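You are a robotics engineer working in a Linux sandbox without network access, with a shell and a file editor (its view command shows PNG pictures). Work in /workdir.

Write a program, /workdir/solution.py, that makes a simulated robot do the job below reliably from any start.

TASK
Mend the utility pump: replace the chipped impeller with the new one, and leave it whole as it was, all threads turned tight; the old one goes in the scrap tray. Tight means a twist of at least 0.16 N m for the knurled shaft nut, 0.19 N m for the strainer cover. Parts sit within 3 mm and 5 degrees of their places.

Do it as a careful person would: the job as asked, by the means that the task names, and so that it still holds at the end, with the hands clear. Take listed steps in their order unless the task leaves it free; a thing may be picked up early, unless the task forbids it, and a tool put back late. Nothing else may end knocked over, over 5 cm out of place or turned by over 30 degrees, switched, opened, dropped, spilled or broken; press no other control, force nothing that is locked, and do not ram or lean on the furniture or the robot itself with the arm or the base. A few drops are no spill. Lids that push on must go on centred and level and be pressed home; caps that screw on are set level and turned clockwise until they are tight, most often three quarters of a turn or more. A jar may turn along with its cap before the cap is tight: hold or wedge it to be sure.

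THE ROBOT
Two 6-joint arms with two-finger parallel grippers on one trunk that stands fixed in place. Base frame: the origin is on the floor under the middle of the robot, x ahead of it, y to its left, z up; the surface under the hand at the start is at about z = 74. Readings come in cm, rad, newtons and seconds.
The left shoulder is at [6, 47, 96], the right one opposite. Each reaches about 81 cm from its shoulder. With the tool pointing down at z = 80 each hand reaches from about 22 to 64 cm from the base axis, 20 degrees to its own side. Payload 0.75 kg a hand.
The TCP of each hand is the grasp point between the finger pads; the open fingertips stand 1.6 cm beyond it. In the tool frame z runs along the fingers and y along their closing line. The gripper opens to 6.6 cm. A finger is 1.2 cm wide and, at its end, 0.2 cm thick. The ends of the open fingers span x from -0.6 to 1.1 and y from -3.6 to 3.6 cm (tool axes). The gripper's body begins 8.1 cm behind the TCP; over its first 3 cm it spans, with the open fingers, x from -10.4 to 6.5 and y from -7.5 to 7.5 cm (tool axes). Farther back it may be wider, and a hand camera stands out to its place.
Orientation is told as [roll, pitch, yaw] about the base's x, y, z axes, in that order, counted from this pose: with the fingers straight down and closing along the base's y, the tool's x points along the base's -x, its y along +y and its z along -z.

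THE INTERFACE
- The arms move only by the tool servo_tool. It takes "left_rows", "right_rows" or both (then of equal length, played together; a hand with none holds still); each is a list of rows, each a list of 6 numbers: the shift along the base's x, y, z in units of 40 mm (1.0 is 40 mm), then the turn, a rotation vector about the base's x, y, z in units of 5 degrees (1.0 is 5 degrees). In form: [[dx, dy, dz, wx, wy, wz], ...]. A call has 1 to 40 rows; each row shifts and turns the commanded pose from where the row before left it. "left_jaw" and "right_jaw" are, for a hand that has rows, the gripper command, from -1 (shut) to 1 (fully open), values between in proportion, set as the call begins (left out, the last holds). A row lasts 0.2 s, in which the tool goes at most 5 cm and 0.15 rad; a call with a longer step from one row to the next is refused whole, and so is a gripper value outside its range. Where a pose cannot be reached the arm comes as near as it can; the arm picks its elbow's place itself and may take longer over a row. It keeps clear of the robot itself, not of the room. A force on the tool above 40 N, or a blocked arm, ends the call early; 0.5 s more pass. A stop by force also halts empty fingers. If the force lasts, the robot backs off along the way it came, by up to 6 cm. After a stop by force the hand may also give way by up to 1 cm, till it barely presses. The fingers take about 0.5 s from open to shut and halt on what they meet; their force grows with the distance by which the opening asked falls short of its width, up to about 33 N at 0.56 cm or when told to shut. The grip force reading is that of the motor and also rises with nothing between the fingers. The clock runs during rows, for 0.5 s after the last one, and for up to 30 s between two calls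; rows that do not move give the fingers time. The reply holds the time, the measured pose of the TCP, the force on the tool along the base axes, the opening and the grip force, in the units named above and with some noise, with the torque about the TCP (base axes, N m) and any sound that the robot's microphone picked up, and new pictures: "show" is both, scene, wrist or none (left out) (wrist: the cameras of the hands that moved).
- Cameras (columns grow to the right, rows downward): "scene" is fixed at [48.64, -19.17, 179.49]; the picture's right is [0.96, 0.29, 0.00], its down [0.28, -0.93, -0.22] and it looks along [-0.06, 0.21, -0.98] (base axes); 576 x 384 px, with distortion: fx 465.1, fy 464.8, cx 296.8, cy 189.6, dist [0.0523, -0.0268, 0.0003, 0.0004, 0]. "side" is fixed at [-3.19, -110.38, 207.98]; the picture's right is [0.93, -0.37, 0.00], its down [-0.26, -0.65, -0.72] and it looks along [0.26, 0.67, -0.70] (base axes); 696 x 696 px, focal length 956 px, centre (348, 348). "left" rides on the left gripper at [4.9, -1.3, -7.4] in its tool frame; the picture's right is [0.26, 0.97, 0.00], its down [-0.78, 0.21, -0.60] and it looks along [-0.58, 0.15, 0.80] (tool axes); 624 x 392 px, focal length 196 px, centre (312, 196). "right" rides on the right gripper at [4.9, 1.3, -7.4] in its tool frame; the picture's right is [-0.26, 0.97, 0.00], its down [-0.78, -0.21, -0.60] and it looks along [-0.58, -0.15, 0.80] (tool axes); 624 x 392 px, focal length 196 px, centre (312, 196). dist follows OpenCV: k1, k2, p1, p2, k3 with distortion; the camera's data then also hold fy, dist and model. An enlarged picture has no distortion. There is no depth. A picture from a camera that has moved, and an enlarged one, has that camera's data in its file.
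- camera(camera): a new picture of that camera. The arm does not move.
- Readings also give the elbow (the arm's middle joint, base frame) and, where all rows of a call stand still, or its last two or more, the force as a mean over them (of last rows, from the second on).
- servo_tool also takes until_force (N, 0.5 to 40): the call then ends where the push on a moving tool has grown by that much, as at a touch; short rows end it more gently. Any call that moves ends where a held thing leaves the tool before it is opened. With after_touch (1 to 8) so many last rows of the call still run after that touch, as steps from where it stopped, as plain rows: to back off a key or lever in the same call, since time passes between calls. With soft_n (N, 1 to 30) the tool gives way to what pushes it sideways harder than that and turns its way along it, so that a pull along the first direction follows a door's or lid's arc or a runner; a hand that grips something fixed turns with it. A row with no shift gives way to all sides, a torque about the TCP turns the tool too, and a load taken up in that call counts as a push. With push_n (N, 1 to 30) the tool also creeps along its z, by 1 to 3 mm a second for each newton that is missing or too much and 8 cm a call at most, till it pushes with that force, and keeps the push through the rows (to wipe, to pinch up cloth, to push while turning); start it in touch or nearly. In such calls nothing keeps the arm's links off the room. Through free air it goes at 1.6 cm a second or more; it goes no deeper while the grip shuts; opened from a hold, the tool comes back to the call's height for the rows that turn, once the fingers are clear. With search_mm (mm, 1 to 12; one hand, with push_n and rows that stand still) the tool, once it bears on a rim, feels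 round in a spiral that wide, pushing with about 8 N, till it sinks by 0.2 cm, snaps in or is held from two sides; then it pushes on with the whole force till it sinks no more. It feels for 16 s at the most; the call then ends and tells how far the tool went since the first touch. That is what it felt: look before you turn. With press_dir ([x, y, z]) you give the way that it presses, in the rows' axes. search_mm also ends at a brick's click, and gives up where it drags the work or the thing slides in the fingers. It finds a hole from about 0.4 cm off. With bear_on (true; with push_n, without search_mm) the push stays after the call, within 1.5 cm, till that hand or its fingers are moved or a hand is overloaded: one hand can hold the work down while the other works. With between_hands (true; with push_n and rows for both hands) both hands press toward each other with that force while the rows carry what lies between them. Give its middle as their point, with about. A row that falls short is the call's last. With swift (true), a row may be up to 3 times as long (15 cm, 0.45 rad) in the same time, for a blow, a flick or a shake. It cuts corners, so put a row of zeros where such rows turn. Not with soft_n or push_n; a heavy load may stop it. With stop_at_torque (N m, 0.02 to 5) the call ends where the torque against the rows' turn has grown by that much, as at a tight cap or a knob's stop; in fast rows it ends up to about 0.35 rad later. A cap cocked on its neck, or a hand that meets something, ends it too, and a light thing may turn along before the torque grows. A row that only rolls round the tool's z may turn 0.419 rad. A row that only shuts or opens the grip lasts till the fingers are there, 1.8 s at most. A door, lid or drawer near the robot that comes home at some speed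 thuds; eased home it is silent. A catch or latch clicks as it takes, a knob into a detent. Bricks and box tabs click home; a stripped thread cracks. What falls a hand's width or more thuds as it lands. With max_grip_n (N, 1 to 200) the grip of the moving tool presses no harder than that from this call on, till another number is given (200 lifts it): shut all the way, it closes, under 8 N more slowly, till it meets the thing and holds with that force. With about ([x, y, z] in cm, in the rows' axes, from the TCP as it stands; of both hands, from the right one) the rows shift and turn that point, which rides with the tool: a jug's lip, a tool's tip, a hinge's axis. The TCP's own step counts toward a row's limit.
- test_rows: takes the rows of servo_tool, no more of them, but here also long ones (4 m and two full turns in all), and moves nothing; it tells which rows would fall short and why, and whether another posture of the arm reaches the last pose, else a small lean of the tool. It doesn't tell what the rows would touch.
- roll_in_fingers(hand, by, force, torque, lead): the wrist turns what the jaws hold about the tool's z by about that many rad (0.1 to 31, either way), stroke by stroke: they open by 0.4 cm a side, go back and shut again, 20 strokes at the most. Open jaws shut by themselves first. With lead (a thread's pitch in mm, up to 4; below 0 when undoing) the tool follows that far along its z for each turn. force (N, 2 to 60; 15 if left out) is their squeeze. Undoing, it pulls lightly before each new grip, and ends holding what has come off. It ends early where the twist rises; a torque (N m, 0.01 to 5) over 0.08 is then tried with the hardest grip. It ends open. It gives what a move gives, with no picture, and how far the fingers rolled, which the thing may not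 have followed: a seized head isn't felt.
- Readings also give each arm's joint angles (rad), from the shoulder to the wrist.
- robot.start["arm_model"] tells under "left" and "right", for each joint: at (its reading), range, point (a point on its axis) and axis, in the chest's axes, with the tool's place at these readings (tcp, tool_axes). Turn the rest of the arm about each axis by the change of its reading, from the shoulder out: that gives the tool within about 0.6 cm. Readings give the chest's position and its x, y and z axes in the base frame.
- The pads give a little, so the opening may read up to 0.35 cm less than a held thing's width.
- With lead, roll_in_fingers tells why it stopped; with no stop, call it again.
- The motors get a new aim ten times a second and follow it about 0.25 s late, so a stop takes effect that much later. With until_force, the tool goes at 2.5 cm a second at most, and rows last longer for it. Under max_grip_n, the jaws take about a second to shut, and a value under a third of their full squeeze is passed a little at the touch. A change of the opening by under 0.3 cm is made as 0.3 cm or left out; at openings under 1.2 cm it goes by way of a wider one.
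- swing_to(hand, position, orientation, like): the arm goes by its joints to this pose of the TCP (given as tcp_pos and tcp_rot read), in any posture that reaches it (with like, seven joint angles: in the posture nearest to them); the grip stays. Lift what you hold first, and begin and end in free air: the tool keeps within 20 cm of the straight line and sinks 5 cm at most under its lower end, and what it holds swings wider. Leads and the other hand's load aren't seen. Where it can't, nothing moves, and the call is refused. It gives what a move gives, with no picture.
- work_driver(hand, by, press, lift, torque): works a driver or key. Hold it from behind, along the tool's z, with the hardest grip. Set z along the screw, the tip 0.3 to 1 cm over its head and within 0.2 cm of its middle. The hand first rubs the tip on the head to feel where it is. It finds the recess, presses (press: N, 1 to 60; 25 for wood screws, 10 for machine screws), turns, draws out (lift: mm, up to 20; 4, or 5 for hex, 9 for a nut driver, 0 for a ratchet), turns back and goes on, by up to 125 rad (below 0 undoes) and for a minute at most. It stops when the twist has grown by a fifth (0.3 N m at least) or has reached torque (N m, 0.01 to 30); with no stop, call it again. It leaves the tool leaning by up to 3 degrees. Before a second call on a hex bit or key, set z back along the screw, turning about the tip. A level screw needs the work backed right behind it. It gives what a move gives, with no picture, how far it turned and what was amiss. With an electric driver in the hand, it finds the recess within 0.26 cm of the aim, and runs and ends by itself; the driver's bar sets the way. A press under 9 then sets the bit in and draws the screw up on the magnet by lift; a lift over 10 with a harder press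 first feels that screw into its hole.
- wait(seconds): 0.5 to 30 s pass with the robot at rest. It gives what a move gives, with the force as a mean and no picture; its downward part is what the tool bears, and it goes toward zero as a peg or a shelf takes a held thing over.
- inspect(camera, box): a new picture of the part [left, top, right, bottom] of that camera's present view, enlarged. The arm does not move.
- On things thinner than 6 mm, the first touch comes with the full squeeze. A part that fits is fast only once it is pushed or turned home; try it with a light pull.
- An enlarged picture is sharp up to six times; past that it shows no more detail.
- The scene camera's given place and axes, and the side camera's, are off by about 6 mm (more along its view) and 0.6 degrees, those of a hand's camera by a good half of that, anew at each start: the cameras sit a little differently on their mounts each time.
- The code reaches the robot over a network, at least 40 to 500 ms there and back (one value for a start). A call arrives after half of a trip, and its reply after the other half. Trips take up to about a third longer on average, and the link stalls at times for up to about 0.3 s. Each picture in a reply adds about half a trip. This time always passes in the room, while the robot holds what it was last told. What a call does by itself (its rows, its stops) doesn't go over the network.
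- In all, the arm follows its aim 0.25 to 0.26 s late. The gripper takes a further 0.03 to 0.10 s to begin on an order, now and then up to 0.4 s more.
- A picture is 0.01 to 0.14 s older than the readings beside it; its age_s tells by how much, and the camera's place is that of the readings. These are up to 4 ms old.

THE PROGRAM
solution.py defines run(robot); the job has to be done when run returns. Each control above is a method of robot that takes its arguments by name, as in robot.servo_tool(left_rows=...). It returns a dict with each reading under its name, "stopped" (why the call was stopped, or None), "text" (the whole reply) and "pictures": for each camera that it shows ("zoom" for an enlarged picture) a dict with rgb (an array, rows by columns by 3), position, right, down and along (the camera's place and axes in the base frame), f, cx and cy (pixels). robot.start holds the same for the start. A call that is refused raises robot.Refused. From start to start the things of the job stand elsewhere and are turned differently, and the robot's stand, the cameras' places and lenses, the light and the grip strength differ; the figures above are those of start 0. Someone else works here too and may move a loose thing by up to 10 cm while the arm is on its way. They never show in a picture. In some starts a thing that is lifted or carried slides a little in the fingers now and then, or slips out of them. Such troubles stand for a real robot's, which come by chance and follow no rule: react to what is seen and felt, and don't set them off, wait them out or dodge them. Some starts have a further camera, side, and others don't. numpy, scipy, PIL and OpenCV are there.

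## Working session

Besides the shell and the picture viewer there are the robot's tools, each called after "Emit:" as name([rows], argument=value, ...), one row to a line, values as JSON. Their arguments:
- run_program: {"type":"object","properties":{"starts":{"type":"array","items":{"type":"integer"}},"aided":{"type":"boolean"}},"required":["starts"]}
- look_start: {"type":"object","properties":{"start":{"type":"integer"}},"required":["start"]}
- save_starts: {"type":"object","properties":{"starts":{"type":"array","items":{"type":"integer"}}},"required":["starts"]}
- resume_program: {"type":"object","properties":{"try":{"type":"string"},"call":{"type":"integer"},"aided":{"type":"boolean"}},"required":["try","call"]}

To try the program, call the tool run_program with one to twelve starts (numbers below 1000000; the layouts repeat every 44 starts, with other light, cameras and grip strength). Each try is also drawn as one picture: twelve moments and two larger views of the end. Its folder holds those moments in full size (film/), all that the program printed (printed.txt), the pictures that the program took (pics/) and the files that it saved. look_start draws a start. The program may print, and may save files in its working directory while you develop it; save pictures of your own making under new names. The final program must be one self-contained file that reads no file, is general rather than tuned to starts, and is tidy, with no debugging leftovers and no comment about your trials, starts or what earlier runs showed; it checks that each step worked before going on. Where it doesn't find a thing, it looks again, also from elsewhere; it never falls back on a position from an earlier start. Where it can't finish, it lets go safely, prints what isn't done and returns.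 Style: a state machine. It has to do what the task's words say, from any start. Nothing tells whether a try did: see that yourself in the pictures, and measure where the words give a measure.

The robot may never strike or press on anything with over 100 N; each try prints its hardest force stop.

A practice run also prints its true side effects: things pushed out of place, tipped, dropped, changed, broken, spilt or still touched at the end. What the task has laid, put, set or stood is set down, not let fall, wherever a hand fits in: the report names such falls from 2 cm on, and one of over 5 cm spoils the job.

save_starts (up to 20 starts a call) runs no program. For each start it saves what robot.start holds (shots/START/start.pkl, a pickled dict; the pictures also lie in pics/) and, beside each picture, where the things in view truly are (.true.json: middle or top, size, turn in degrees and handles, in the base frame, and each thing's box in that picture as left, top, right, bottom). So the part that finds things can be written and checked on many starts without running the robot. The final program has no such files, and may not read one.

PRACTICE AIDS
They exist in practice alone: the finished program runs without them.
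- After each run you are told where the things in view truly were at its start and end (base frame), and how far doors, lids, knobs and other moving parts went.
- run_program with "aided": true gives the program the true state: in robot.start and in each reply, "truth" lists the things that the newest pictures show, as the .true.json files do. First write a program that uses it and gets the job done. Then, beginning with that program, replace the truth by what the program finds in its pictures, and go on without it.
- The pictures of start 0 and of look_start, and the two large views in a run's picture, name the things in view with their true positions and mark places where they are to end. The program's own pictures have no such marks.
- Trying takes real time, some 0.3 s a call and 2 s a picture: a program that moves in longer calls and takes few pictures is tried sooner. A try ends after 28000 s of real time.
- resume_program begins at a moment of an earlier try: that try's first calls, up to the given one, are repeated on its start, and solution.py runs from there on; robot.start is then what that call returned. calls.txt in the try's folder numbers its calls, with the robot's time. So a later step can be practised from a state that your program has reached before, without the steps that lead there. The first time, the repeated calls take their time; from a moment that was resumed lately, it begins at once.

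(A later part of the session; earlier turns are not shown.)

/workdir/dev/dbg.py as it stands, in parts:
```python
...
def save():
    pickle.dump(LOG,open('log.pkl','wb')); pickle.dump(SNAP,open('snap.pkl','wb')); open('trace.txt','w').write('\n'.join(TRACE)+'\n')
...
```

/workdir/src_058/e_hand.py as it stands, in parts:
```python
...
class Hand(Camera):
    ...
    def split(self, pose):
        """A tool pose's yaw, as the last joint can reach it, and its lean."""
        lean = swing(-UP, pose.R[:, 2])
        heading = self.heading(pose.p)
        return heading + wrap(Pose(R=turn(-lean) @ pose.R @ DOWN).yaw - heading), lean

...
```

View /workdir/runs/058_start23/film.png

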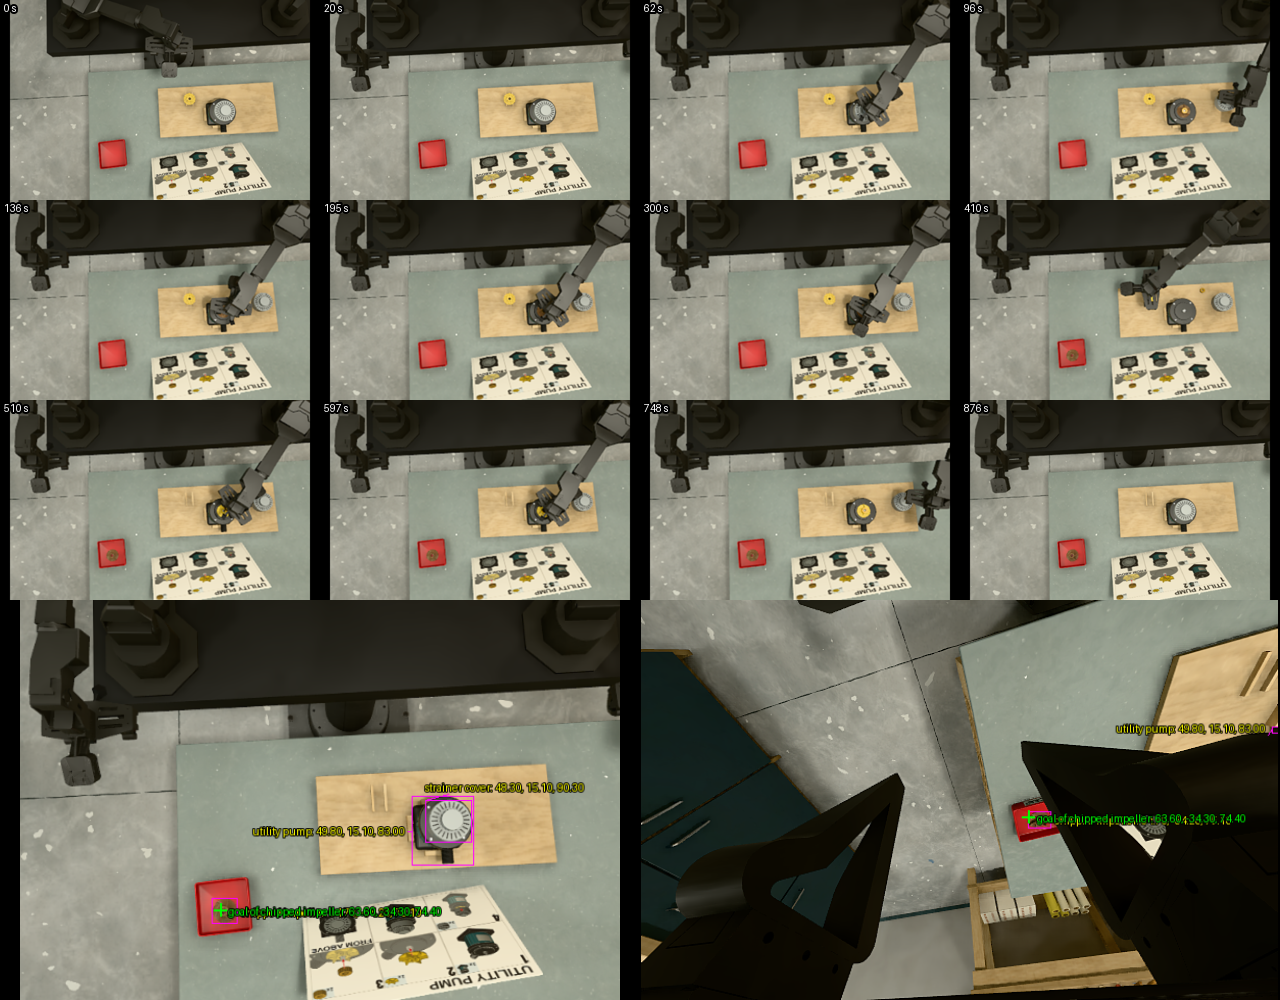

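```bash
cd /workdir; sed -n 500,560p runs/058_start21/calls.txt | cut -c1-170; ls runs/058_start21/film; grep -n "def " src/g_job.py | head -120
```

```text
500 863.9 s camera
501 864.3 s inspect
502 866.2 s servo_tool
503 866.3 s inspect
504 868.5 s servo_tool
505 870.1 s servo_tool
506 871.4 s servo_tool
507 871.5 s inspect
508 873.6 s servo_tool
509 874.9 s servo_tool
510 875.9 s servo_tool
511 877.3 s servo_tool
512 879.0 s servo_tool
513 880.2 s servo_tool
514 880.4 s inspect
515 883.0 s servo_tool
516 887.7 s servo_tool
517 888.7 s servo_tool
518 888.9 s camera
519 889.1 s inspect
520 891.0 s servo_tool
521 892.1 s servo_tool
522 893.1 s servo_tool
523 894.4 s servo_tool
524 895.5 s servo_tool
525 895.6 s inspect
526 898.0 s servo_tool
527 899.2 s servo_tool
528 900.5 s servo_tool
529 900.6 s inspect
530 902.8 s servo_tool
531 903.9 s servo_tool
532 904.9 s servo_tool
533 905.9 s servo_tool
534 907.0 s servo_tool
535 908.0 s servo_tool
536 909.1 s servo_tool
537 910.1 s servo_tool
538 910.3 s inspect
539 922.9 s servo_tool
540 924.4 s servo_tool
541 926.6 s servo_tool
542 928.8 s servo_tool
543 932.5 s servo_tool
544 933.5 s servo_tool
545 933.7 s camera
546 934.8 s servo_tool
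547 935.9 s servo_tool
548 936.0 s inspect
549 936.9 s inspect
550 939.1 s servo_tool
551 940.8 s servo_tool
552 942.0 s servo_tool
553 943.0 s servo_tool
554 944.3 s servo_tool
555 945.3 s servo_tool
556 946.7 s servo_tool
557 962.6 s servo_tool
558 964.8 s servo_tool
559 967.5 s servo_tool
560 967.6 s inspect
00_0s.png
01_21s.png
02_67s.png
03_102s.png
04_149s.png
05_238s.png
06_328s.png
07_503s.png
08_591s.png
09_701s.png
10_868s.png
11_1004s.png
8:    def __init__(self, robot):
13:    def survey(self, _):
31:    def _board(self):
44:    def _acquaint(self, hand):
55:    def look_again(self):
70:    def _come_over(self, part, yaw):
83:    def _take_hold(self, part, yaw):
95:    def _wind_back(self, part, yaw):
99:    def _lift_off(self, part):
104:    def _offer(self, part, yaw, first, touch, across):
128:    def _back_off(self, part, why):
132:    def unscrew(self, part):
146:    def pull(self, part):
166:    def slip_on(self, part):
182:    def press_home(self, part):
207:    def _askew(self, impeller):
211:    def start_thread(self, part):
235:    def tighten(self, part):
255:    def _wrist_friction(self):
259:    def _snug(self, part, friction):
277:    def park(self, part):
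293:    def fetch(self, part):
306:    def _well_held(self, hand):
317:    def _over(self, point):
321:    def _gate(self):
326:    def scrap(self, _):
344:    def check_tray(self, part):
356:    def withdraw(self, _):
359:    def give_up(self):
405:def step(job, state):
423:def run(robot):
```

```bash
cd /workdir; cat src/0_doc.py; cat src/g_job.py
```

```text
"""Mends the utility pump.

The strainer cover and the shaft nut are unscrewed and parked on the board, the chipped impeller is pulled
and laid in the scrap tray, and the new impeller, the nut and the cover are put on and turned tight.

Things are found by fitting their edges to the pictures. The arms' readings are corrected by what each hand's
camera sees of the board, and the pump is measured in the same picture as the part that goes onto it.
The job is a state machine (STATES): each state checks its result, and a setback leads to a state that looks
again. Lengths are in cm and angles in rad, in the base frame unless said otherwise.
"""


# ---------------------------------------------------------------- the job

class Job(Bench):
    """The actions of the states. Each returns when it has checked that its step is done, or raises Setback."""

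    def __init__(self, robot):
        super().__init__(robot)
        self.hexagon = None         # the yaw of the shaft's hexagon on the pump
        self.setbacks = Counter()

    def survey(self, _):
        for hand in self.hands:
            hand.go(hand.home, opening=6.6)
        self.board = self._board()
        self.pump = self.board @ Pose(FLANGE)
        for camera in self.cameras:
            camera.locate(self.board)
        for hand in self.hands:
            self._acquaint(hand)
        self.overlook(COVER, self.pump.p)
        self.pump_under_cover()
        self.overlook(NEW, self.board.p)
        self.uneven = [self.places[NEW].p]
        self.overlook(TRAY, np.array([*self.board.p[:2], TABLE_Z]))
        self.scrapper = min(self.hands, key=lambda hand: size(self.places[TRAY].p - hand.shoulder))
        over_pump = grasp_pose(COVER, self.pump.p, 0)
        self.worker = max(self.hands, key=lambda hand: hand.slack(over_pump) + 2 * (hand is self.scrapper))

    def _board(self):
        for camera in self.cameras:
            fit = find_board(camera.view())
            if is_board(fit, 0.6):
                return fit.pose.raised(BOARD_Z - fit.pose.p[2])
        for hand in self.hands:
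            hand.go(tool_pose([24, 0.25 * hand.shoulder[1], 108], 0))
            fit = find_board(hand.view())
            hand.go(hand.home)
            if is_board(fit, 0.4):
                return fit.pose.raised(BOARD_Z - fit.pose.p[2])
        raise Setback("the board is nowhere to be seen")

    def _acquaint(self, hand):
        """Finds where the hand's camera sits on it, and then where the hand truly is."""
        side, hand.lost = np.sign(hand.shoulder[1]), True
        for x, y, yaw in ((-10, 20, 0), (-8, 16, -0.5), (-12, 24, 0.5), (-6, 12, -1.0)):
            self.bring(hand, hand.eased(tool_pose(self.board([x, side * y, 26]), side * yaw)))
            if not hand.calibrated:
                hand.calibrate()
            if hand.locate(self.board) and hand.calibrated:
                return
        raise Setback(f"the {hand.name} hand can't get its bearings")

    def look_again(self):
        """Finds the board and both hands anew, in case one of them isn't where it was thought to be."""
        for hand in self.hands:
            if hand.load in self.mounted:
                hand.let_go(hand.load.gape, 3.0)
        self.send_home(*self.hands)
        moved = self._board() @ self.board.inv()
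        self.board, self.pump = moved @ self.board, moved @ self.pump
        self.places = {thing: pose if thing is TRAY else moved @ pose for thing, pose in self.places.items()}
        self.uneven = [moved(spot) for spot in self.uneven]
        for hand in self.hands:
            self._acquaint(hand)

    # ---- work on the pump

    def _come_over(self, part, yaw):
        """Brings the open hand over a part on the pump and looks at it."""
        hand = self.worker
        if hand.load:
            hand.let_go(part.gape)
        if part not in self.places:
            self.places[part] = self.pump @ Pose([0, 0, part.seat])
        hover = hand.eased(grasp_pose(part, self.places[part].p + UP * 3.5, yaw), pad_point(part))
        self.bring(hand, hover, opening=part.gape)
        hand.locate(self.board)
        hand.level(hover)
        self.sight(part)

    def _take_hold(self, part, yaw):
        """Grips a part on the pump from just above it; gives the height of its foot."""
        hand = self.worker
        for _ in range(3):
            pose = self.sight(part)
            target = hand.eased(grasp_pose(part, pose.p, yaw), pad_point(part), 1.1 if part.thread else 2.4)
            hand.level(target, 2 * DEG)
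            if hand.settle(target, pad_point(part), 0.12, 0.2) and hand.grab(part, pose):
                return self.height(pose)
            hand.let_go(part.gape)
        raise Setback(f"the fingers didn't get the {part.name} on the pump")

    def _wind_back(self, part, yaw):
        self.worker.let_go(part.gape)
        self.worker.roll_to(yaw, step=0.4)

    def _lift_off(self, part):
        hand = self.worker
        self.mounted.discard(part)
        hand.rise(SHAFT_TOP + 2.2 - self.height(hand.pose @ hand.grip), step=0.5)

    def _offer(self, part, yaw, first, touch, across):
        """Brings the load over the pump and lowers it until it rests; gives its pose in the pump's frame.

        At the height first it has to be within across cm of the axis; at the height touch it should come to rest.
        """
        hand = self.worker
        self.bring(hand, hand.placing(self.pump([0, 0, first + 3.2]), yaw))
        hand.locate(self.board)
        if not self._well_held(hand):
            raise Setback(f"the {part.name} has slid in the fingers")
        for _ in range(4):
            target = hand.placing(self.pump([0, 0, first + 2.7]), yaw)
            hand.level(target)
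            hand.settle(target, hand.grip.p, 0.25, 0.4)
            self.sight(part)
            hand.lower(self.pump([0, 0, first]), until=1.3)
            self.sight(part)
            hand.lower(self.pump([0, 0, first]), until=0.4)
            if size((hand.pose(hand.grip.p) - self.pump.p)[:2]) < across:
                break
        hand.lower(self.pump([0, 0, touch]), first - touch)
        pose = self.sight(part)
        return self.pump.inv() @ pose

    def _back_off(self, part, why):
        self._lift_off(part)
        raise Setback(f"the {part.name} {why}")

    def unscrew(self, part):
        hand, thread = self.worker, part.thread
        yaw = hand.heading(self.pump.p) - STROKE / 2
        rise = thread.lead * STROKE / (2 * np.pi)
        self._come_over(part, yaw)
        for _ in range(int((thread.mouth - part.seat) / rise) + 6):
            height = self._take_hold(part, yaw) + rise
            hand.roll(STROKE, rise)
            if height > thread.mouth - 0.18 and hand.opening > part.width - 0.3 and hand.comes_away():
                return self._lift_off(part)
            self.places[part] = self.places[part].raised(rise)
            self._wind_back(part, yaw)
        raise Setback(f"the {part.name} doesn't come loose")

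    def pull(self, part):
        """Works the tight impeller up its hexagon by turning it to and fro."""
        hand = self.worker
        self._come_over(part, hand.heading(self.pump.p))
        if self.hexagon is None:
            self.hexagon = self.places[part].yaw - self.pump.yaw
        yaw = min(self.grasp_yaws(hand, part, self.places[part]), key=lambda option: option[1])[0]
        hand.roll_to(yaw)
        height = self._take_hold(part, yaw)
        start = hand.pose.p[2]
        for k in range(20):
            hand.wiggle(min(5 + k / 3, 8))
            risen = hand.pose.p[2] - start
            self.places[part] = Pose(self.pump([0, 0, min(height + risen, HEX_TOP)]), self.places[part].R)
            if height + risen > HEX_TOP + 0.3 and self.height(self.sight(part)) > HEX_TOP + 0.15:
                return self._lift_off(part)
            if hand.opening < part.width - 0.25:
                break
        raise Setback(f"the {part.name} still sits on the shaft")

    def slip_on(self, part):
        """Threads the impeller over the shaft and starts it on the hexagon."""
        hand = self.worker
        yaw = hand.load_yaw(hand.heading(self.pump.p))
        yaw += wrap(self.pump.yaw + self.hexagon - yaw, part.period)
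        if self._offer(part, yaw, SHAFT_TOP, HEX_TOP, 0.2).p[2] > HEX_TOP + 0.6:
            self._back_off(part, "rests on the shaft")
        for k in range(8):
            hand.wiggle(-5 - k / 2)
            pose = self.sight(part)
            if self.height(pose) < HEX_TOP - 0.3:
                self.mounted.add(part)
                self.places[part] = pose
                return
        self._back_off(part, "doesn't go onto the hexagon")

    def press_home(self, part):
        hand = self.worker
        if not hand.load:
            self._come_over(part, hand.split(hand.pose)[0])
            yaw = min(self.grasp_yaws(hand, part, self.places[part]), key=lambda option: option[1])[0]
            hand.roll_to(yaw)
            self._take_hold(part, yaw)
        height = HEX_TOP
        for k in range(10):
            hand.wiggle(-min(8 + 1.5 * k, 18))
            before, height = height, self.height(self.sight(part))
            if height < part.seat + 0.15 and before - height < 0.07 or hand.opening < part.width - 0.2:
                break
        self.places[part] = Pose(self.pump([0, 0, part.seat]), spin(self.pump.yaw + self.hexagon))
        hand.nudge(UP * 0.5)
        for _ in range(6):
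            askew = self._askew(self.sight(part))
            if abs(askew) < 1.0 * DEG:
                break
            hand.nudge(rotation=-UP * np.clip(askew, -3 * DEG, 3 * DEG))
        hand.let_go(part.gape, 3.0)
        pose = self.sight(part)
        if self.height(pose) > part.seat + 0.17 or abs(self._askew(pose)) > 2.5 * DEG:
            raise Setback(f"the {part.name} isn't home yet")

    def _askew(self, impeller):
        """How far the impeller is turned in its play on the hexagon, allowing for the nut to drag it a little."""
        return wrap(impeller.yaw - self.pump.yaw - self.hexagon - 1.5 * DEG, NEW.period)

    def start_thread(self, part):
        """Sets the part on its thread, gives it a first turn and tries it with a light pull."""
        hand, thread = self.worker, part.thread
        yaw = hand.heading(self.pump.p) + STROKE / 2
        pose = self._offer(part, hand.load_yaw(yaw), thread.rim, thread.mouth, 0.6 * thread.play)
        if part is NUT and pose.p[2] < thread.mouth - 0.5:
            self._lift_off(part)
            self.park(part)
            self.places[part] = self.places[part] @ END_FOR_END
            raise Setback(f"the {part.name} meets no thread: it is the wrong way up")
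        if size(pose.p[:2]) > thread.play or pose.p[2] > thread.mouth + 0.3 or pose.tilt > 5 * DEG:
            self._back_off(part, "doesn't enter its thread")
        start = hand.split(hand.pose)[0]
        if hand.roll_to(yaw - STROKE, step=0.2, push_n=3, stop_at_torque=0.15):
            hand.check_load()
            hand.roll_to(start)
            if hand.comes_away():
                self._back_off(part, "binds on its thread")
        elif hand.comes_away():
            self._back_off(part, "hasn't caught its thread")
        self.mounted.add(part)
        self.places[part] = Pose(self.pump([0, 0, thread.mouth - 0.8 * thread.lead]))
        self._wind_back(part, yaw)

    def tighten(self, part):
        hand, thread = self.worker, part.thread
        yaw = hand.heading(self.pump.p) + STROKE / 2
        rise = thread.lead * STROKE / (2 * np.pi)
        self._come_over(part, yaw)
        stopped = False
        for _ in range(int((thread.mouth - part.seat) / rise) + 8):
            friction = self._wrist_friction() if stopped else None
            left = self._take_hold(part, yaw - 10 * DEG * bool(stopped)) - part.seat
            twist = stopped and left < 0.2 and self._snug(part, friction)
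            if twist:
                print(f"The {part.name} is home and tight, at {twist:.2f} N m.")
                return hand.let_go(part.gape, 3.0)
            step = 0.14 if left > 0.25 else 0.09
            angle = min(hand.split(hand.pose)[0] - yaw + STROKE, (ROWS - 0.5) * step)   # one call, one torque baseline
            stopped = hand.roll(-angle, -rise * angle / STROKE, step, rest=0, stop_at_torque=0.1)
            stopped = stopped or left < 0.04 or hand.opening < part.width - 0.2
            self._wind_back(part, yaw)
        raise Setback(f"the {part.name} doesn't get tight")

    def _wrist_friction(self):
        """The torque reading of the empty hand while it turns in small steps."""
        return np.mean([self.worker.twist_step() for _ in range(5)][1:])

    def _snug(self, part, friction):
        """Turns on in small steps until the twist is felt to be enough, and gives it; None if it doesn't get there.

        The readings are noisy: the fewer of them there are, the further they have to lie above the mark.
        The pads slip over the knurl's corners and bite on its flats, so a falling twist is no reason to stop.
        """
        twists = []
        for k in range(25):
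            twists.append(self.worker.twist_step() - friction)
            for n in range(1, len(twists) + 1):
                if np.mean(twists[-n:]) > part.thread.twist + 0.2 / n:
                    return np.mean(twists[-n:])
            if k >= 11 and np.mean(twists[-12:]) < 0.05:
                break
        return None

    # ---- carrying

    def park(self, part):
        """Leaves the part standing free on the board, where the hand that needs it next can take it."""
        if not self.holder(part):
            self.find(part)
            if self.own_grasp(part)[0] > 0.6 and self.places[part].p[2] < BOARD_Z + 5:
                return
            merit, hand, tool = self.any_grasp(part)
            if merit < -0.2:
                raise Setback(f"no hand can get at the {part.name}")
            self.pick(hand, part, tool)
        hand = self.holder(part)
        foot, yaw = self.free_spot(hand)
        self.travel(hand, hand.placing(foot + UP * 12, yaw))
        hand.locate(self.board)
        self.set_down(hand, foot, yaw)

    def fetch(self, part):
        """Has the part in the hand that is to put it in place, in a grip that will do for that."""
        hand = self.taker(part)
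        if not self.holder(part):
            self.find(part)
            merit, _, tool = self.own_grasp(part)
            if merit > 0.6:
                self.pick(hand, part, tool)
                if part is NEW and self.overturned.get(part):
                    self.tip_over(hand)
        if hand.load is not part or not self._well_held(hand):
            raise Setback(f"the {part.name} has to be taken anew")

    def _well_held(self, hand):
        part = hand.load
        if not self.check_grip(hand):
            return False
        pad = hand.grip.inv()(pad_point(part)) - UP * part.pinch
        if part is OLD:
            foot = self.places[TRAY].p
            return pad[2] > -0.9 and (hand.placing(foot, hand.load_yaw(hand.heading(foot))) @ hand.grip).tilt < 12 * DEG
        straight = -hand.grip.R[2, 2] > np.cos((7 if part.thread else 40) * DEG)
        return straight and size(pad[:2]) < 0.5 and abs(pad[2]) < 0.55 and abs(hand.opening - part.width) < 0.2

    def _over(self, point):
        hand = self.scrapper
        return hand.placing(point, hand.load_yaw(hand.heading(point)))

    def _gate(self):
        """A point from which the way to the tray leads straight away from the shoulder."""
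        shoulder = self.scrapper.shoulder
        return np.array([*(shoulder + 30 * unit((self.places[TRAY].p - shoulder) * [1, 1, 0]))[:2], BOARD_Z + 10])

    def scrap(self, _):
        hand = self.scrapper
        for again in (False, True):
            if again:
                self.travel(hand, self._over(self._gate()))
                self.overlook(TRAY, self.places[TRAY].p)
            self.bring(hand, self._over(self._gate()))
            self.look_from(hand, self.places[TRAY].p, self._over(self.places[TRAY].p).R, 30.0)
            if self.search(hand, TRAY, self.places[TRAY].p, 13):
                break
        else:
            raise Setback("the scrap tray can't be seen from close by")
        self.travel(hand, self._over(self.places[TRAY]([0, 0, TRAY.height + 4])))
        if not self.examine(hand, TRAY, self.places[TRAY], 1.0):
            raise Setback("the scrap tray isn't where it was")
        floor = self.places[TRAY]([0, 0, TRAY_FLOOR])
        self.set_down(hand, floor, hand.load_yaw(hand.heading(floor)))

    def check_tray(self, part):
        hand, floor = self.scrapper, self.places[TRAY]([0, 0, TRAY_FLOOR])
        if self.holder(part) or size((self.places[part].p - floor)[:2]) > 12:
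            raise Setback(f"the {part.name} hasn't got to the tray")
        self.look_from(hand, floor, hand.pose.R)
        self.examine(hand, TRAY, self.places[TRAY], 1.0)
        seen = self.examine(hand, part, self.places[part], 1.2) or self.search(hand, part, floor, 8, fit_tilted)
        self.travel(hand, tool_pose(self._gate() + UP * 10, hand.heading(floor)))
        place = self.places[TRAY].inv()(self.places[part].p)
        if not seen or np.abs(place[:2]).max() > 4.2 or place[2] > TRAY.height - 0.5:
            raise Setback(f"the {part.name} isn't seen in the tray")

    def withdraw(self, _):
        self.send_home(*self.hands)

    def give_up(self):
        """Sets down what a hand still holds, on a free spot or else right below it, and clears both hands."""
        for hand, attempt in itertools.product(self.hands, range(4)):
            try:
                if hand.load and hand.load not in self.mounted:
                    if attempt < 2:
                        self.park(hand.load)
                    else:
                        hand.lower(np.array([*hand.pose(hand.grip.p)[:2], TABLE_Z]), 18)
                if hand.load:
                    hand.let_go(hand.load.gape, 5.0)
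                if self.pump:
                    self.send_home(hand)
            except Exception as setback:
                print(f"While giving up: {setback}.")


STATES = {
    # state:            action, its part, the next state, the state after a setback
    "survey":           (Job.survey, None, "unscrew cover", "survey"),
    "unscrew cover":    (Job.unscrew, COVER, "park cover", "unscrew cover"),
    "park cover":       (Job.park, COVER, "unscrew nut", "park cover"),
    "unscrew nut":      (Job.unscrew, NUT, "park nut", "unscrew nut"),
    "park nut":         (Job.park, NUT, "pull old", "park nut"),
    "pull old":         (Job.pull, OLD, "pass old on", "pull old"),
    "pass old on":      (Job.park, OLD, "fetch old", "pass old on"),
    "fetch old":        (Job.fetch, OLD, "scrap old", "pass old on"),
    "scrap old":        (Job.scrap, OLD, "check tray", "check tray"),
    "check tray":       (Job.check_tray, OLD, "fetch new", "fetch old"),
    "fetch new":        (Job.fetch, NEW, "slip new on", "re-lay new"),
    "re-lay new":       (Job.park, NEW, "fetch new", "re-lay new"),
    "slip new on":      (Job.slip_on, NEW, "press new home", "fetch new"),
    "press new home":   (Job.press_home, NEW, "fetch nut", "press new home"),
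    "fetch nut":        (Job.fetch, NUT, "start nut", "re-lay nut"),
    "re-lay nut":       (Job.park, NUT, "fetch nut", "re-lay nut"),
    "start nut":        (Job.start_thread, NUT, "tighten nut", "fetch nut"),
    "tighten nut":      (Job.tighten, NUT, "fetch cover", "tighten nut"),
    "fetch cover":      (Job.fetch, COVER, "start cover", "re-lay cover"),
    "re-lay cover":     (Job.park, COVER, "fetch cover", "re-lay cover"),
    "start cover":      (Job.start_thread, COVER, "tighten cover", "fetch cover"),
    "tighten cover":    (Job.tighten, COVER, "withdraw", "tighten cover"),
    "withdraw":         (Job.withdraw, None, "done", "withdraw"),
}
PATIENCE = 8            # setbacks in one state


def step(job, state):
    """Runs one state and gives the next."""
    action, part, after, instead = STATES[state]
    try:
        if job.setbacks[state] in (3, 6) and state != "survey":
            job.look_again()
        action(job, part)
    except Exception as setback:        # a refused call or any other fault counts as a setback, too
        print(f"{state}: {setback}.")
        job.setbacks[state] += 1
        if isinstance(setback, Dropped):
            job.lose(setback.part, setback.place)
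        if action in (Job.unscrew, Job.pull) and part not in job.mounted:
            return after
        return instead if job.setbacks[state] < PATIENCE else "give up"
    return after


def run(robot):
    job, state = Job(robot), "survey"
    while state not in ("done", "give up"):
        last, state = state, step(job, state)
    if state == "done":
        print("The pump is whole again with the new impeller, and the chipped one lies in the scrap tray.")
        return
    job.give_up()
    undone = []
    while last != "withdraw":
        undone.append(last)
        last = STATES[last][2]
    print("Not done:", ", ".join(undone or ["withdraw"]) + ".")
```

```bash
cd /workdir; cat > dev/nutproof.py <<'EOF'
import sys, glob, re, os, json
import numpy as np
from PIL import Image, ImageDraw
run = sys.argv[1]
tiles=[]
for d in sorted(glob.glob(f'runs/{run}_start*'), key=lambda s:int(s.split('start')[1])):
    zs = sorted(glob.glob(d+'/pics/*_zoom.png'), key=lambda s:int(os.path.basename(s).split('_')[0]))
    # the last enlarged picture with much yellow in its middle: the nut on the new impeller
    pick=None
    for f in reversed(zs):
        im=np.asarray(Image.open(f).convert('RGB')).astype(float)
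        h,w,_=im.shape
        c=im[h//4:3*h//4,w//4:3*w//4]
        r,g,b=c[...,0],c[...,1],c[...,2]
        y=((r>110)&(g>0.65*r)&(b<0.38*g)).mean()
        if y>0.12:
            pick=f;break
    if pick is None: print(d,'none'); continue
    im=Image.open(pick).convert('RGB'); im.thumbnail((320,320))
    t=Image.new('RGB',(320,320)); t.paste(im,(0,0))
    ImageDraw.Draw(t).text((4,4),d.split('_')[1]+' '+os.path.basename(pick),fill=(0,255,0))
    tiles.append(t)
M=Image.new('RGB',(320*4,320*((len(tiles)+3)//4)))
for i,t in enumerate(tiles): M.paste(t,(320*(i%4),320*(i//4)))
M.save(f'/tmp/nut_{run}.png')
EOF
python3 dev/nutproof.py 058
```

```text
(no output)
```

View /tmp/nut_058.png

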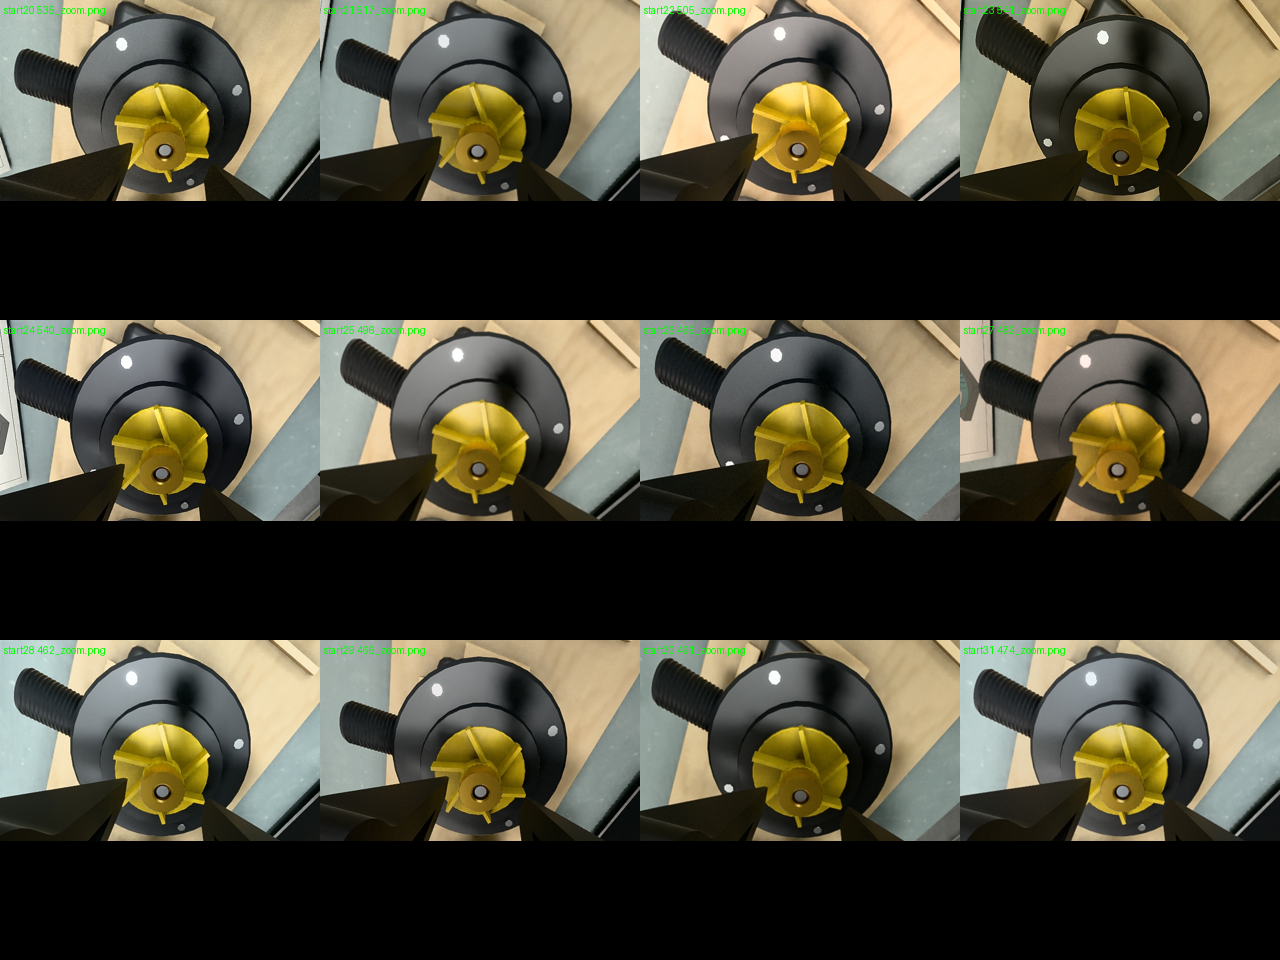

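Emit:
run_program(starts=[32,33,34,35,36,37,38,39,40,41,42,43])

```text
start 32: the program ran to its end; ended at 999 s after 523 calls; force stops 0; side effects: none; picture: runs/059_start32/film.png
truly, at the start (base frame, cm): new impeller middle [36.0, 2.5, 76.9], turned -90.0 degrees; strainer cover middle [43.5, 15.0, 90.3], turned -90.0 degrees; scrap tray inside top [63.9, -31.5, 74.4], turned -116.0 degrees; utility pump middle [45.0, 15.0, 83.0], turned -90.0 degrees; pump repair board middle [41.5, 15.0, 75.5], turned -90.0 degrees
truly, at the end (base frame, cm): new impeller middle [43.4, 15.1, 88.9], turned -29.0 degrees; strainer cover middle [43.3, 15.1, 90.3], turned 4.0 degrees; chipped impeller middle [63.8, -31.7, 75.1], turned 138.0 degrees; scrap tray inside top [63.5, -31.5, 74.4], turned -116.0 degrees; utility pump middle [44.8, 15.1, 83.0], turned -90.0 degrees; pump repair board middle [41.4, 15.0, 75.5], turned -90.0 degrees
The shaft nut is home and tight, at 0.28 N m.
The strainer cover is home and tight, at 0.30 N m.
The pump is whole again with the new impeller, and the chipped one lies in the scrap tray.

start 33: the program ran to its end; ended at 1079 s after 543 calls; force stops 0; side effects: none; picture: runs/059_start33/film.png
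truly, at the start (base frame, cm): new impeller middle [31.0, -7.5, 76.9], turned -90.0 degrees; strainer cover middle [38.5, 5.0, 90.3], turned -90.0 degrees; scrap tray inside top [52.1, -34.3, 74.4], turned -83.0 degrees; utility pump middle [40.0, 5.0, 83.0], turned -90.0 degrees; pump repair board middle [36.5, 5.0, 75.5], turned -90.0 degrees; leaflet middle [62.5, 7.5, 87.3], turned -96.0 degrees; scrap tray middle [52.1, -34.3, 75.3], turned -83.0 degrees
truly, at the end (base frame, cm): strainer cover middle [38.4, 5.1, 90.3], turned 8.0 degrees; chipped impeller middle [53.0, -33.7, 75.1], turned 134.0 degrees; scrap tray inside top [51.7, -34.4, 74.4], turned -83.0 degrees; scrap tray middle [51.7, -34.4, 75.3], turned -83.0 degrees
fetch old: the chipped impeller isn't where it was.
The shaft nut is home and tight, at 0.28 N m.
The strainer cover is home and tight, at 0.26 N m.
The pump is whole again with the new impeller, and the chipped one lies in the scrap tray.

start 34: the program ran to its end; ended at 963 s after 545 calls; force stops 0; side effects: none; picture: runs/059_start34/film.png
truly, at the start (base frame, cm): new impeller middle [31.0, 2.5, 76.9], turned -90.0 degrees; strainer cover middle [38.5, 15.0, 90.3], turned -90.0 degrees; scrap tray inside top [53.6, -31.0, 74.4], turned -80.0 degrees; utility pump middle [40.0, 15.0, 83.0], turned -90.0 degrees; pump repair board middle [36.5, 15.0, 75.5], turned -90.0 degrees
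truly, at the end (base frame, cm): new impeller middle [38.3, 15.1, 88.9], turned -30.0 degrees; strainer cover middle [38.3, 15.1, 90.3], turned 1.0 degrees; chipped impeller middle [53.5, -31.2, 75.1], turned 139.0 degrees; scrap tray inside top [53.3, -31.1, 74.4], turned -80.0 degrees; utility pump middle [39.8, 15.1, 83.0], turned -90.0 degrees; scrap tray middle [53.3, -31.1, 75.3], turned -80.0 degrees; pump repair board middle [36.4, 15.0, 75.5], turned -90.0 degrees
The shaft nut is home and tight, at 0.31 N m.
The strainer cover is home and tight, at 0.30 N m.
The pump is whole again with the new impeller, and the chipped one lies in the scrap tray.

start 35: the program ran to its end; ended at 901 s after 531 calls; force stops 0; side effects: none; picture: runs/059_start35/film.png
truly, at the start (base frame, cm): new impeller middle [31.0, -2.5, 76.9], turned -90.0 degrees; strainer cover middle [38.5, 10.0, 90.3], turned -90.0 degrees; scrap tray inside top [57.5, -31.1, 74.4], turned -93.0 degrees; utility pump middle [40.0, 10.0, 83.0], turned -90.0 degrees; pump repair board middle [36.5, 10.0, 75.5], turned -90.0 degrees; leaflet middle [67.9, 2.7, 87.3], turned -77.0 degrees; scrap tray middle [57.5, -31.1, 75.3], turned -93.0 degrees
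truly, at the end (base frame, cm): new impeller middle [38.4, 10.1, 88.9], turned -29.0 degrees; strainer cover middle [38.3, 10.1, 90.3], turned 6.0 degrees; chipped impeller middle [58.1, -31.1, 75.1], turned 139.0 degrees; scrap tray inside top [57.5, -31.1, 74.4], turned -93.0 degrees; utility pump middle [39.8, 10.1, 83.0], turned -90.0 degrees; scrap tray middle [57.5, -31.1, 75.3], turned -93.0 degrees
The shaft nut is home and tight, at 0.32 N m.
The strainer cover is home and tight, at 0.26 N m.
The pump is whole again with the new impeller, and the chipped one lies in the scrap tray.

start 36: the program ran to its end; ended at 890 s after 538 calls; force stops 0; side effects: none; picture: runs/059_start36/film.png
truly, at the start (base frame, cm): new impeller middle [31.0, 7.5, 76.9], turned -90.0 degrees; strainer cover middle [38.5, 20.0, 90.3], turned -90.0 degrees; scrap tray inside top [56.3, -23.4, 74.4], turned -127.0 degrees; utility pump middle [40.0, 20.0, 83.0], turned -90.0 degrees; pump repair board middle [36.5, 20.0, 75.5], turned -90.0 degrees; leaflet middle [65.7, 10.7, 87.3], turned -93.0 degrees
truly, at the end (base frame, cm): new impeller middle [38.3, 20.2, 88.9], turned -29.0 degrees; strainer cover middle [38.3, 20.2, 90.3], turned 9.0 degrees; chipped impeller middle [56.9, -23.0, 75.1], turned 145.0 degrees; scrap tray inside top [56.3, -23.4, 74.4], turned -127.0 degrees; utility pump middle [39.8, 20.2, 83.0], turned -90.0 degrees; pump repair board middle [36.4, 20.1, 75.5], turned -90.0 degrees
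The shaft nut is home and tight, at 0.26 N m.
The strainer cover is home and tight, at 0.30 N m.
The pump is whole again with the new impeller, and the chipped one lies in the scrap tray.

start 37: the program ran to its end; ended at 1040 s after 522 calls; force stops 0; side effects: none; picture: runs/059_start37/film.png
truly, at the start (base frame, cm): new impeller middle [31.0, -2.5, 76.9], turned -90.0 degrees; strainer cover middle [38.5, 10.0, 90.3], turned -90.0 degrees; scrap tray inside top [41.6, -32.1, 74.4], turned -109.0 degrees; utility pump middle [40.0, 10.0, 83.0], turned -90.0 degrees; pump repair board middle [36.5, 10.0, 75.5], turned -90.0 degrees; scrap tray middle [41.6, -32.1, 75.3], turned -109.0 degrees; leaflet middle [63.4, 2.7, 87.3], turned -88.0 degrees
truly, at the end (base frame, cm): new impeller middle [38.4, 10.1, 88.9], turned -29.0 degrees; strainer cover middle [38.4, 10.1, 90.3], turned 6.0 degrees; chipped impeller middle [41.4, -32.4, 75.1], turned 144.0 degrees; scrap tray inside top [41.2, -32.1, 74.4], turned -108.0 degrees; scrap tray middle [41.2, -32.1, 75.3], turned -108.0 degrees
The shaft nut is home and tight, at 0.27 N m.
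The strainer cover is home and tight, at 0.26 N m.
The pump is whole again with the new impeller, and the chipped one lies in the scrap tray.

start 38: the program ran to its end; ended at 937 s after 544 calls; force stops 0; side effects: none; picture: runs/059_start38/film.png
truly, at the start (base frame, cm): new impeller middle [31.0, 7.5, 76.9], turned -90.0 degrees; strainer cover middle [38.5, 20.0, 90.3], turned -90.0 degrees; scrap tray inside top [48.6, -16.8, 74.4], turned -89.0 degrees; utility pump middle [40.0, 20.0, 83.0], turned -90.0 degrees; pump repair board middle [36.5, 20.0, 75.5], turned -90.0 degrees; scrap tray middle [48.6, -16.8, 75.3], turned -89.0 degrees
truly, at the end (base frame, cm): new impeller middle [38.3, 20.1, 88.9], turned -29.0 degrees; strainer cover middle [38.3, 20.1, 90.3], turned 1.0 degrees; chipped impeller middle [48.5, -16.6, 75.1], turned 155.0 degrees; scrap tray inside top [48.3, -17.0, 74.4], turned -88.0 degrees; utility pump middle [39.8, 20.1, 83.0], turned -90.0 degrees; pump repair board middle [36.4, 20.0, 75.5], turned -90.0 degrees
The shaft nut is home and tight, at 0.32 N m.
The strainer cover is home and tight, at 0.29 N m.
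The pump is whole again with the new impeller, and the chipped one lies in the scrap tray.

start 39: the program ran to its end; ended at 853 s after 526 calls; force stops 0; side effects: none; picture: runs/059_start39/film.png
truly, at the start (base frame, cm): new impeller middle [31.0, 7.5, 76.9], turned -90.0 degrees; strainer cover middle [38.5, 20.0, 90.3], turned -90.0 degrees; scrap tray inside top [53.6, -18.8, 74.4], turned -76.0 degrees; utility pump middle [40.0, 20.0, 83.0], turned -90.0 degrees; pump repair board middle [36.5, 20.0, 75.5], turned -90.0 degrees; scrap tray middle [53.6, -18.8, 75.3], turned -76.0 degrees
truly, at the end (base frame, cm): new impeller middle [38.4, 20.1, 88.9], turned -29.0 degrees; strainer cover middle [38.3, 20.1, 90.3], turned 7.0 degrees; chipped impeller middle [53.2, -18.9, 75.1], turned 151.0 degrees; scrap tray inside top [53.2, -19.0, 74.4], turned -75.0 degrees; utility pump middle [39.8, 20.1, 83.0], turned -90.0 degrees; pump repair board middle [36.4, 20.1, 75.5], turned -90.0 degrees
The shaft nut is home and tight, at 0.29 N m.
The strainer cover is home and tight, at 0.26 N m.
The pump is whole again with the new impeller, and the chipped one lies in the scrap tray.

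start 40: the program ran to its end; ended at 854 s after 536 calls; force stops 0; side effects: none; picture: runs/059_start40/film.png
truly, at the start (base frame, cm): new impeller middle [31.0, -2.5, 76.9], turned -90.0 degrees; strainer cover middle [38.5, 10.0, 90.3], turned -90.0 degrees; scrap tray inside top [57.0, -33.1, 74.4], turned -127.0 degrees; utility pump middle [40.0, 10.0, 83.0], turned -90.0 degrees; pump repair board middle [36.5, 10.0, 75.5], turned -90.0 degrees
truly, at the end (base frame, cm): new impeller middle [38.2, 10.3, 88.9], turned -29.0 degrees; strainer cover middle [38.2, 10.3, 90.3], turned 8.0 degrees; chipped impeller middle [57.3, -33.2, 75.1], turned 135.0 degrees; scrap tray inside top [56.8, -33.2, 74.4], turned -127.0 degrees; scrap tray middle [56.8, -33.2, 75.3], turned -127.0 degrees
The shaft nut is home and tight, at 0.27 N m.
The strainer cover is home and tight, at 0.29 N m.
The pump is whole again with the new impeller, and the chipped one lies in the scrap tray.

start 41: the program ran to its end; ended at 858 s after 523 calls; force stops 0; side effects: none; picture: runs/059_start41/film.png
truly, at the start (base frame, cm): new impeller middle [36.0, 2.5, 76.9], turned -90.0 degrees; strainer cover middle [43.5, 15.0, 90.3], turned -90.0 degrees; scrap tray inside top [64.7, -27.1, 74.4], turned -70.0 degrees; utility pump middle [45.0, 15.0, 83.0], turned -90.0 degrees; pump repair board middle [41.5, 15.0, 75.5], turned -90.0 degrees; leaflet middle [70.7, 6.7, 87.3], turned -102.0 degrees
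truly, at the end (base frame, cm): new impeller middle [43.4, 15.1, 88.9], turned -30.0 degrees; strainer cover middle [43.4, 15.1, 90.3], turned 1.0 degrees; chipped impeller middle [65.3, -26.7, 75.1], turned 138.0 degrees; scrap tray inside top [64.5, -27.2, 74.4], turned -70.0 degrees; utility pump middle [44.9, 15.0, 83.0], turned -90.0 degrees; pump repair board middle [41.5, 15.0, 75.5], turned -90.0 degrees
The shaft nut is home and tight, at 0.23 N m.
The strainer cover is home and tight, at 0.28 N m.
The pump is whole again with the new impeller, and the chipped one lies in the scrap tray.

start 42: the program ran to its end; ended at 919 s after 518 calls; force stops 0; side effects: none; picture: runs/059_start42/film.png
truly, at the start (base frame, cm): new impeller middle [36.0, -2.5, 76.9], turned -90.0 degrees; strainer cover middle [43.5, 10.0, 90.3], turned -90.0 degrees; scrap tray inside top [55.8, -38.7, 74.4], turned -105.0 degrees; utility pump middle [45.0, 10.0, 83.0], turned -90.0 degrees; pump repair board middle [41.5, 10.0, 75.5], turned -90.0 degrees; leaflet middle [72.7, 9.2, 87.3], turned -105.0 degrees; scrap tray middle [55.8, -38.7, 75.3], turned -105.0 degrees
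truly, at the end (base frame, cm): new impeller middle [43.4, 10.1, 88.9], turned -89.0 degrees; strainer cover middle [43.3, 10.1, 90.3], turned 6.0 degrees; chipped impeller middle [55.8, -38.7, 75.1], turned 131.0 degrees; scrap tray inside top [55.6, -38.8, 74.4], turned -105.0 degrees; scrap tray middle [55.6, -38.8, 75.3], turned -105.0 degrees; utility pump middle [44.8, 10.1, 83.0], turned -90.0 degrees
The shaft nut is home and tight, at 0.30 N m.
The strainer cover is home and tight, at 0.27 N m.
The pump is whole again with the new impeller, and the chipped one lies in the scrap tray.

start 43: the program ran to its end; ended at 997 s after 534 calls; force stops 0; side effects: none; picture: runs/059_start43/film.png
truly, at the start (base frame, cm): new impeller middle [36.0, -2.5, 76.9], turned -90.0 degrees; strainer cover middle [43.5, 10.0, 90.3], turned -90.0 degrees; scrap tray inside top [73.2, -24.0, 74.4], turned -62.0 degrees; utility pump middle [45.0, 10.0, 83.0], turned -90.0 degrees; pump repair board middle [41.5, 10.0, 75.5], turned -90.0 degrees; leaflet middle [69.6, 13.4, 87.3], turned -86.0 degrees
truly, at the end (base frame, cm): new impeller middle [43.4, 10.0, 88.9], turned 30.0 degrees; strainer cover middle [43.4, 10.1, 90.3], turned 5.0 degrees; chipped impeller middle [73.6, -23.0, 75.1], turned 136.0 degrees; scrap tray inside top [72.6, -23.2, 74.4], turned -61.0 degrees
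The shaft nut is home and tight, at 0.24 N m.
The strainer cover is home and tight, at 0.26 N m.
The pump is whole again with the new impeller, and the chipped one lies in the scrap tray.
```

```bash
cd /workdir; python3 dev/nutproof.py 059; python3 - <<'EOF'
import glob
from PIL import Image, ImageDraw
ds=sorted(glob.glob('runs/058_start*')+glob.glob('runs/059_start*'), key=lambda s:int(s.split('start')[1]))
W,H=384,256
M=Image.new('RGB',(W*4,H*6))
for i,d in enumerate(ds):
    f=sorted(glob.glob(d+'/film/11_*.png'))[0]
    im=Image.open(f).convert('RGB').resize((W,H))
    ImageDraw.Draw(im).text((4,4),d.split('_')[1],fill=(0,255,0))
    M.paste(im,(W*(i%4),H*(i//4)))
M.save('/tmp/ends.png')
EOF
cmp solution.py runs/059_start43/solution.py && cmp solution.py runs/058_start20/solution.py && echo unchanged; grep -nE "open\(|pickle|truth|import |\.save|imwrite" solution.py; grep -h "tight, at" runs/05[89]_start*/printed.txt | sort | sed -n '1p;24p;25p;48p'
```

```text
unchanged
11:import itertools
12:import re
13:from collections import Counter
14:from dataclasses import dataclass, replace
16:import cv2
17:import numpy as np
18:from scipy.spatial.transform import Rotation
The shaft nut is home and tight, at 0.23 N m.
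The shaft nut is home and tight, at 0.38 N m.
The strainer cover is home and tight, at 0.26 N m.
The strainer cover is home and tight, at 0.33 N m.
```

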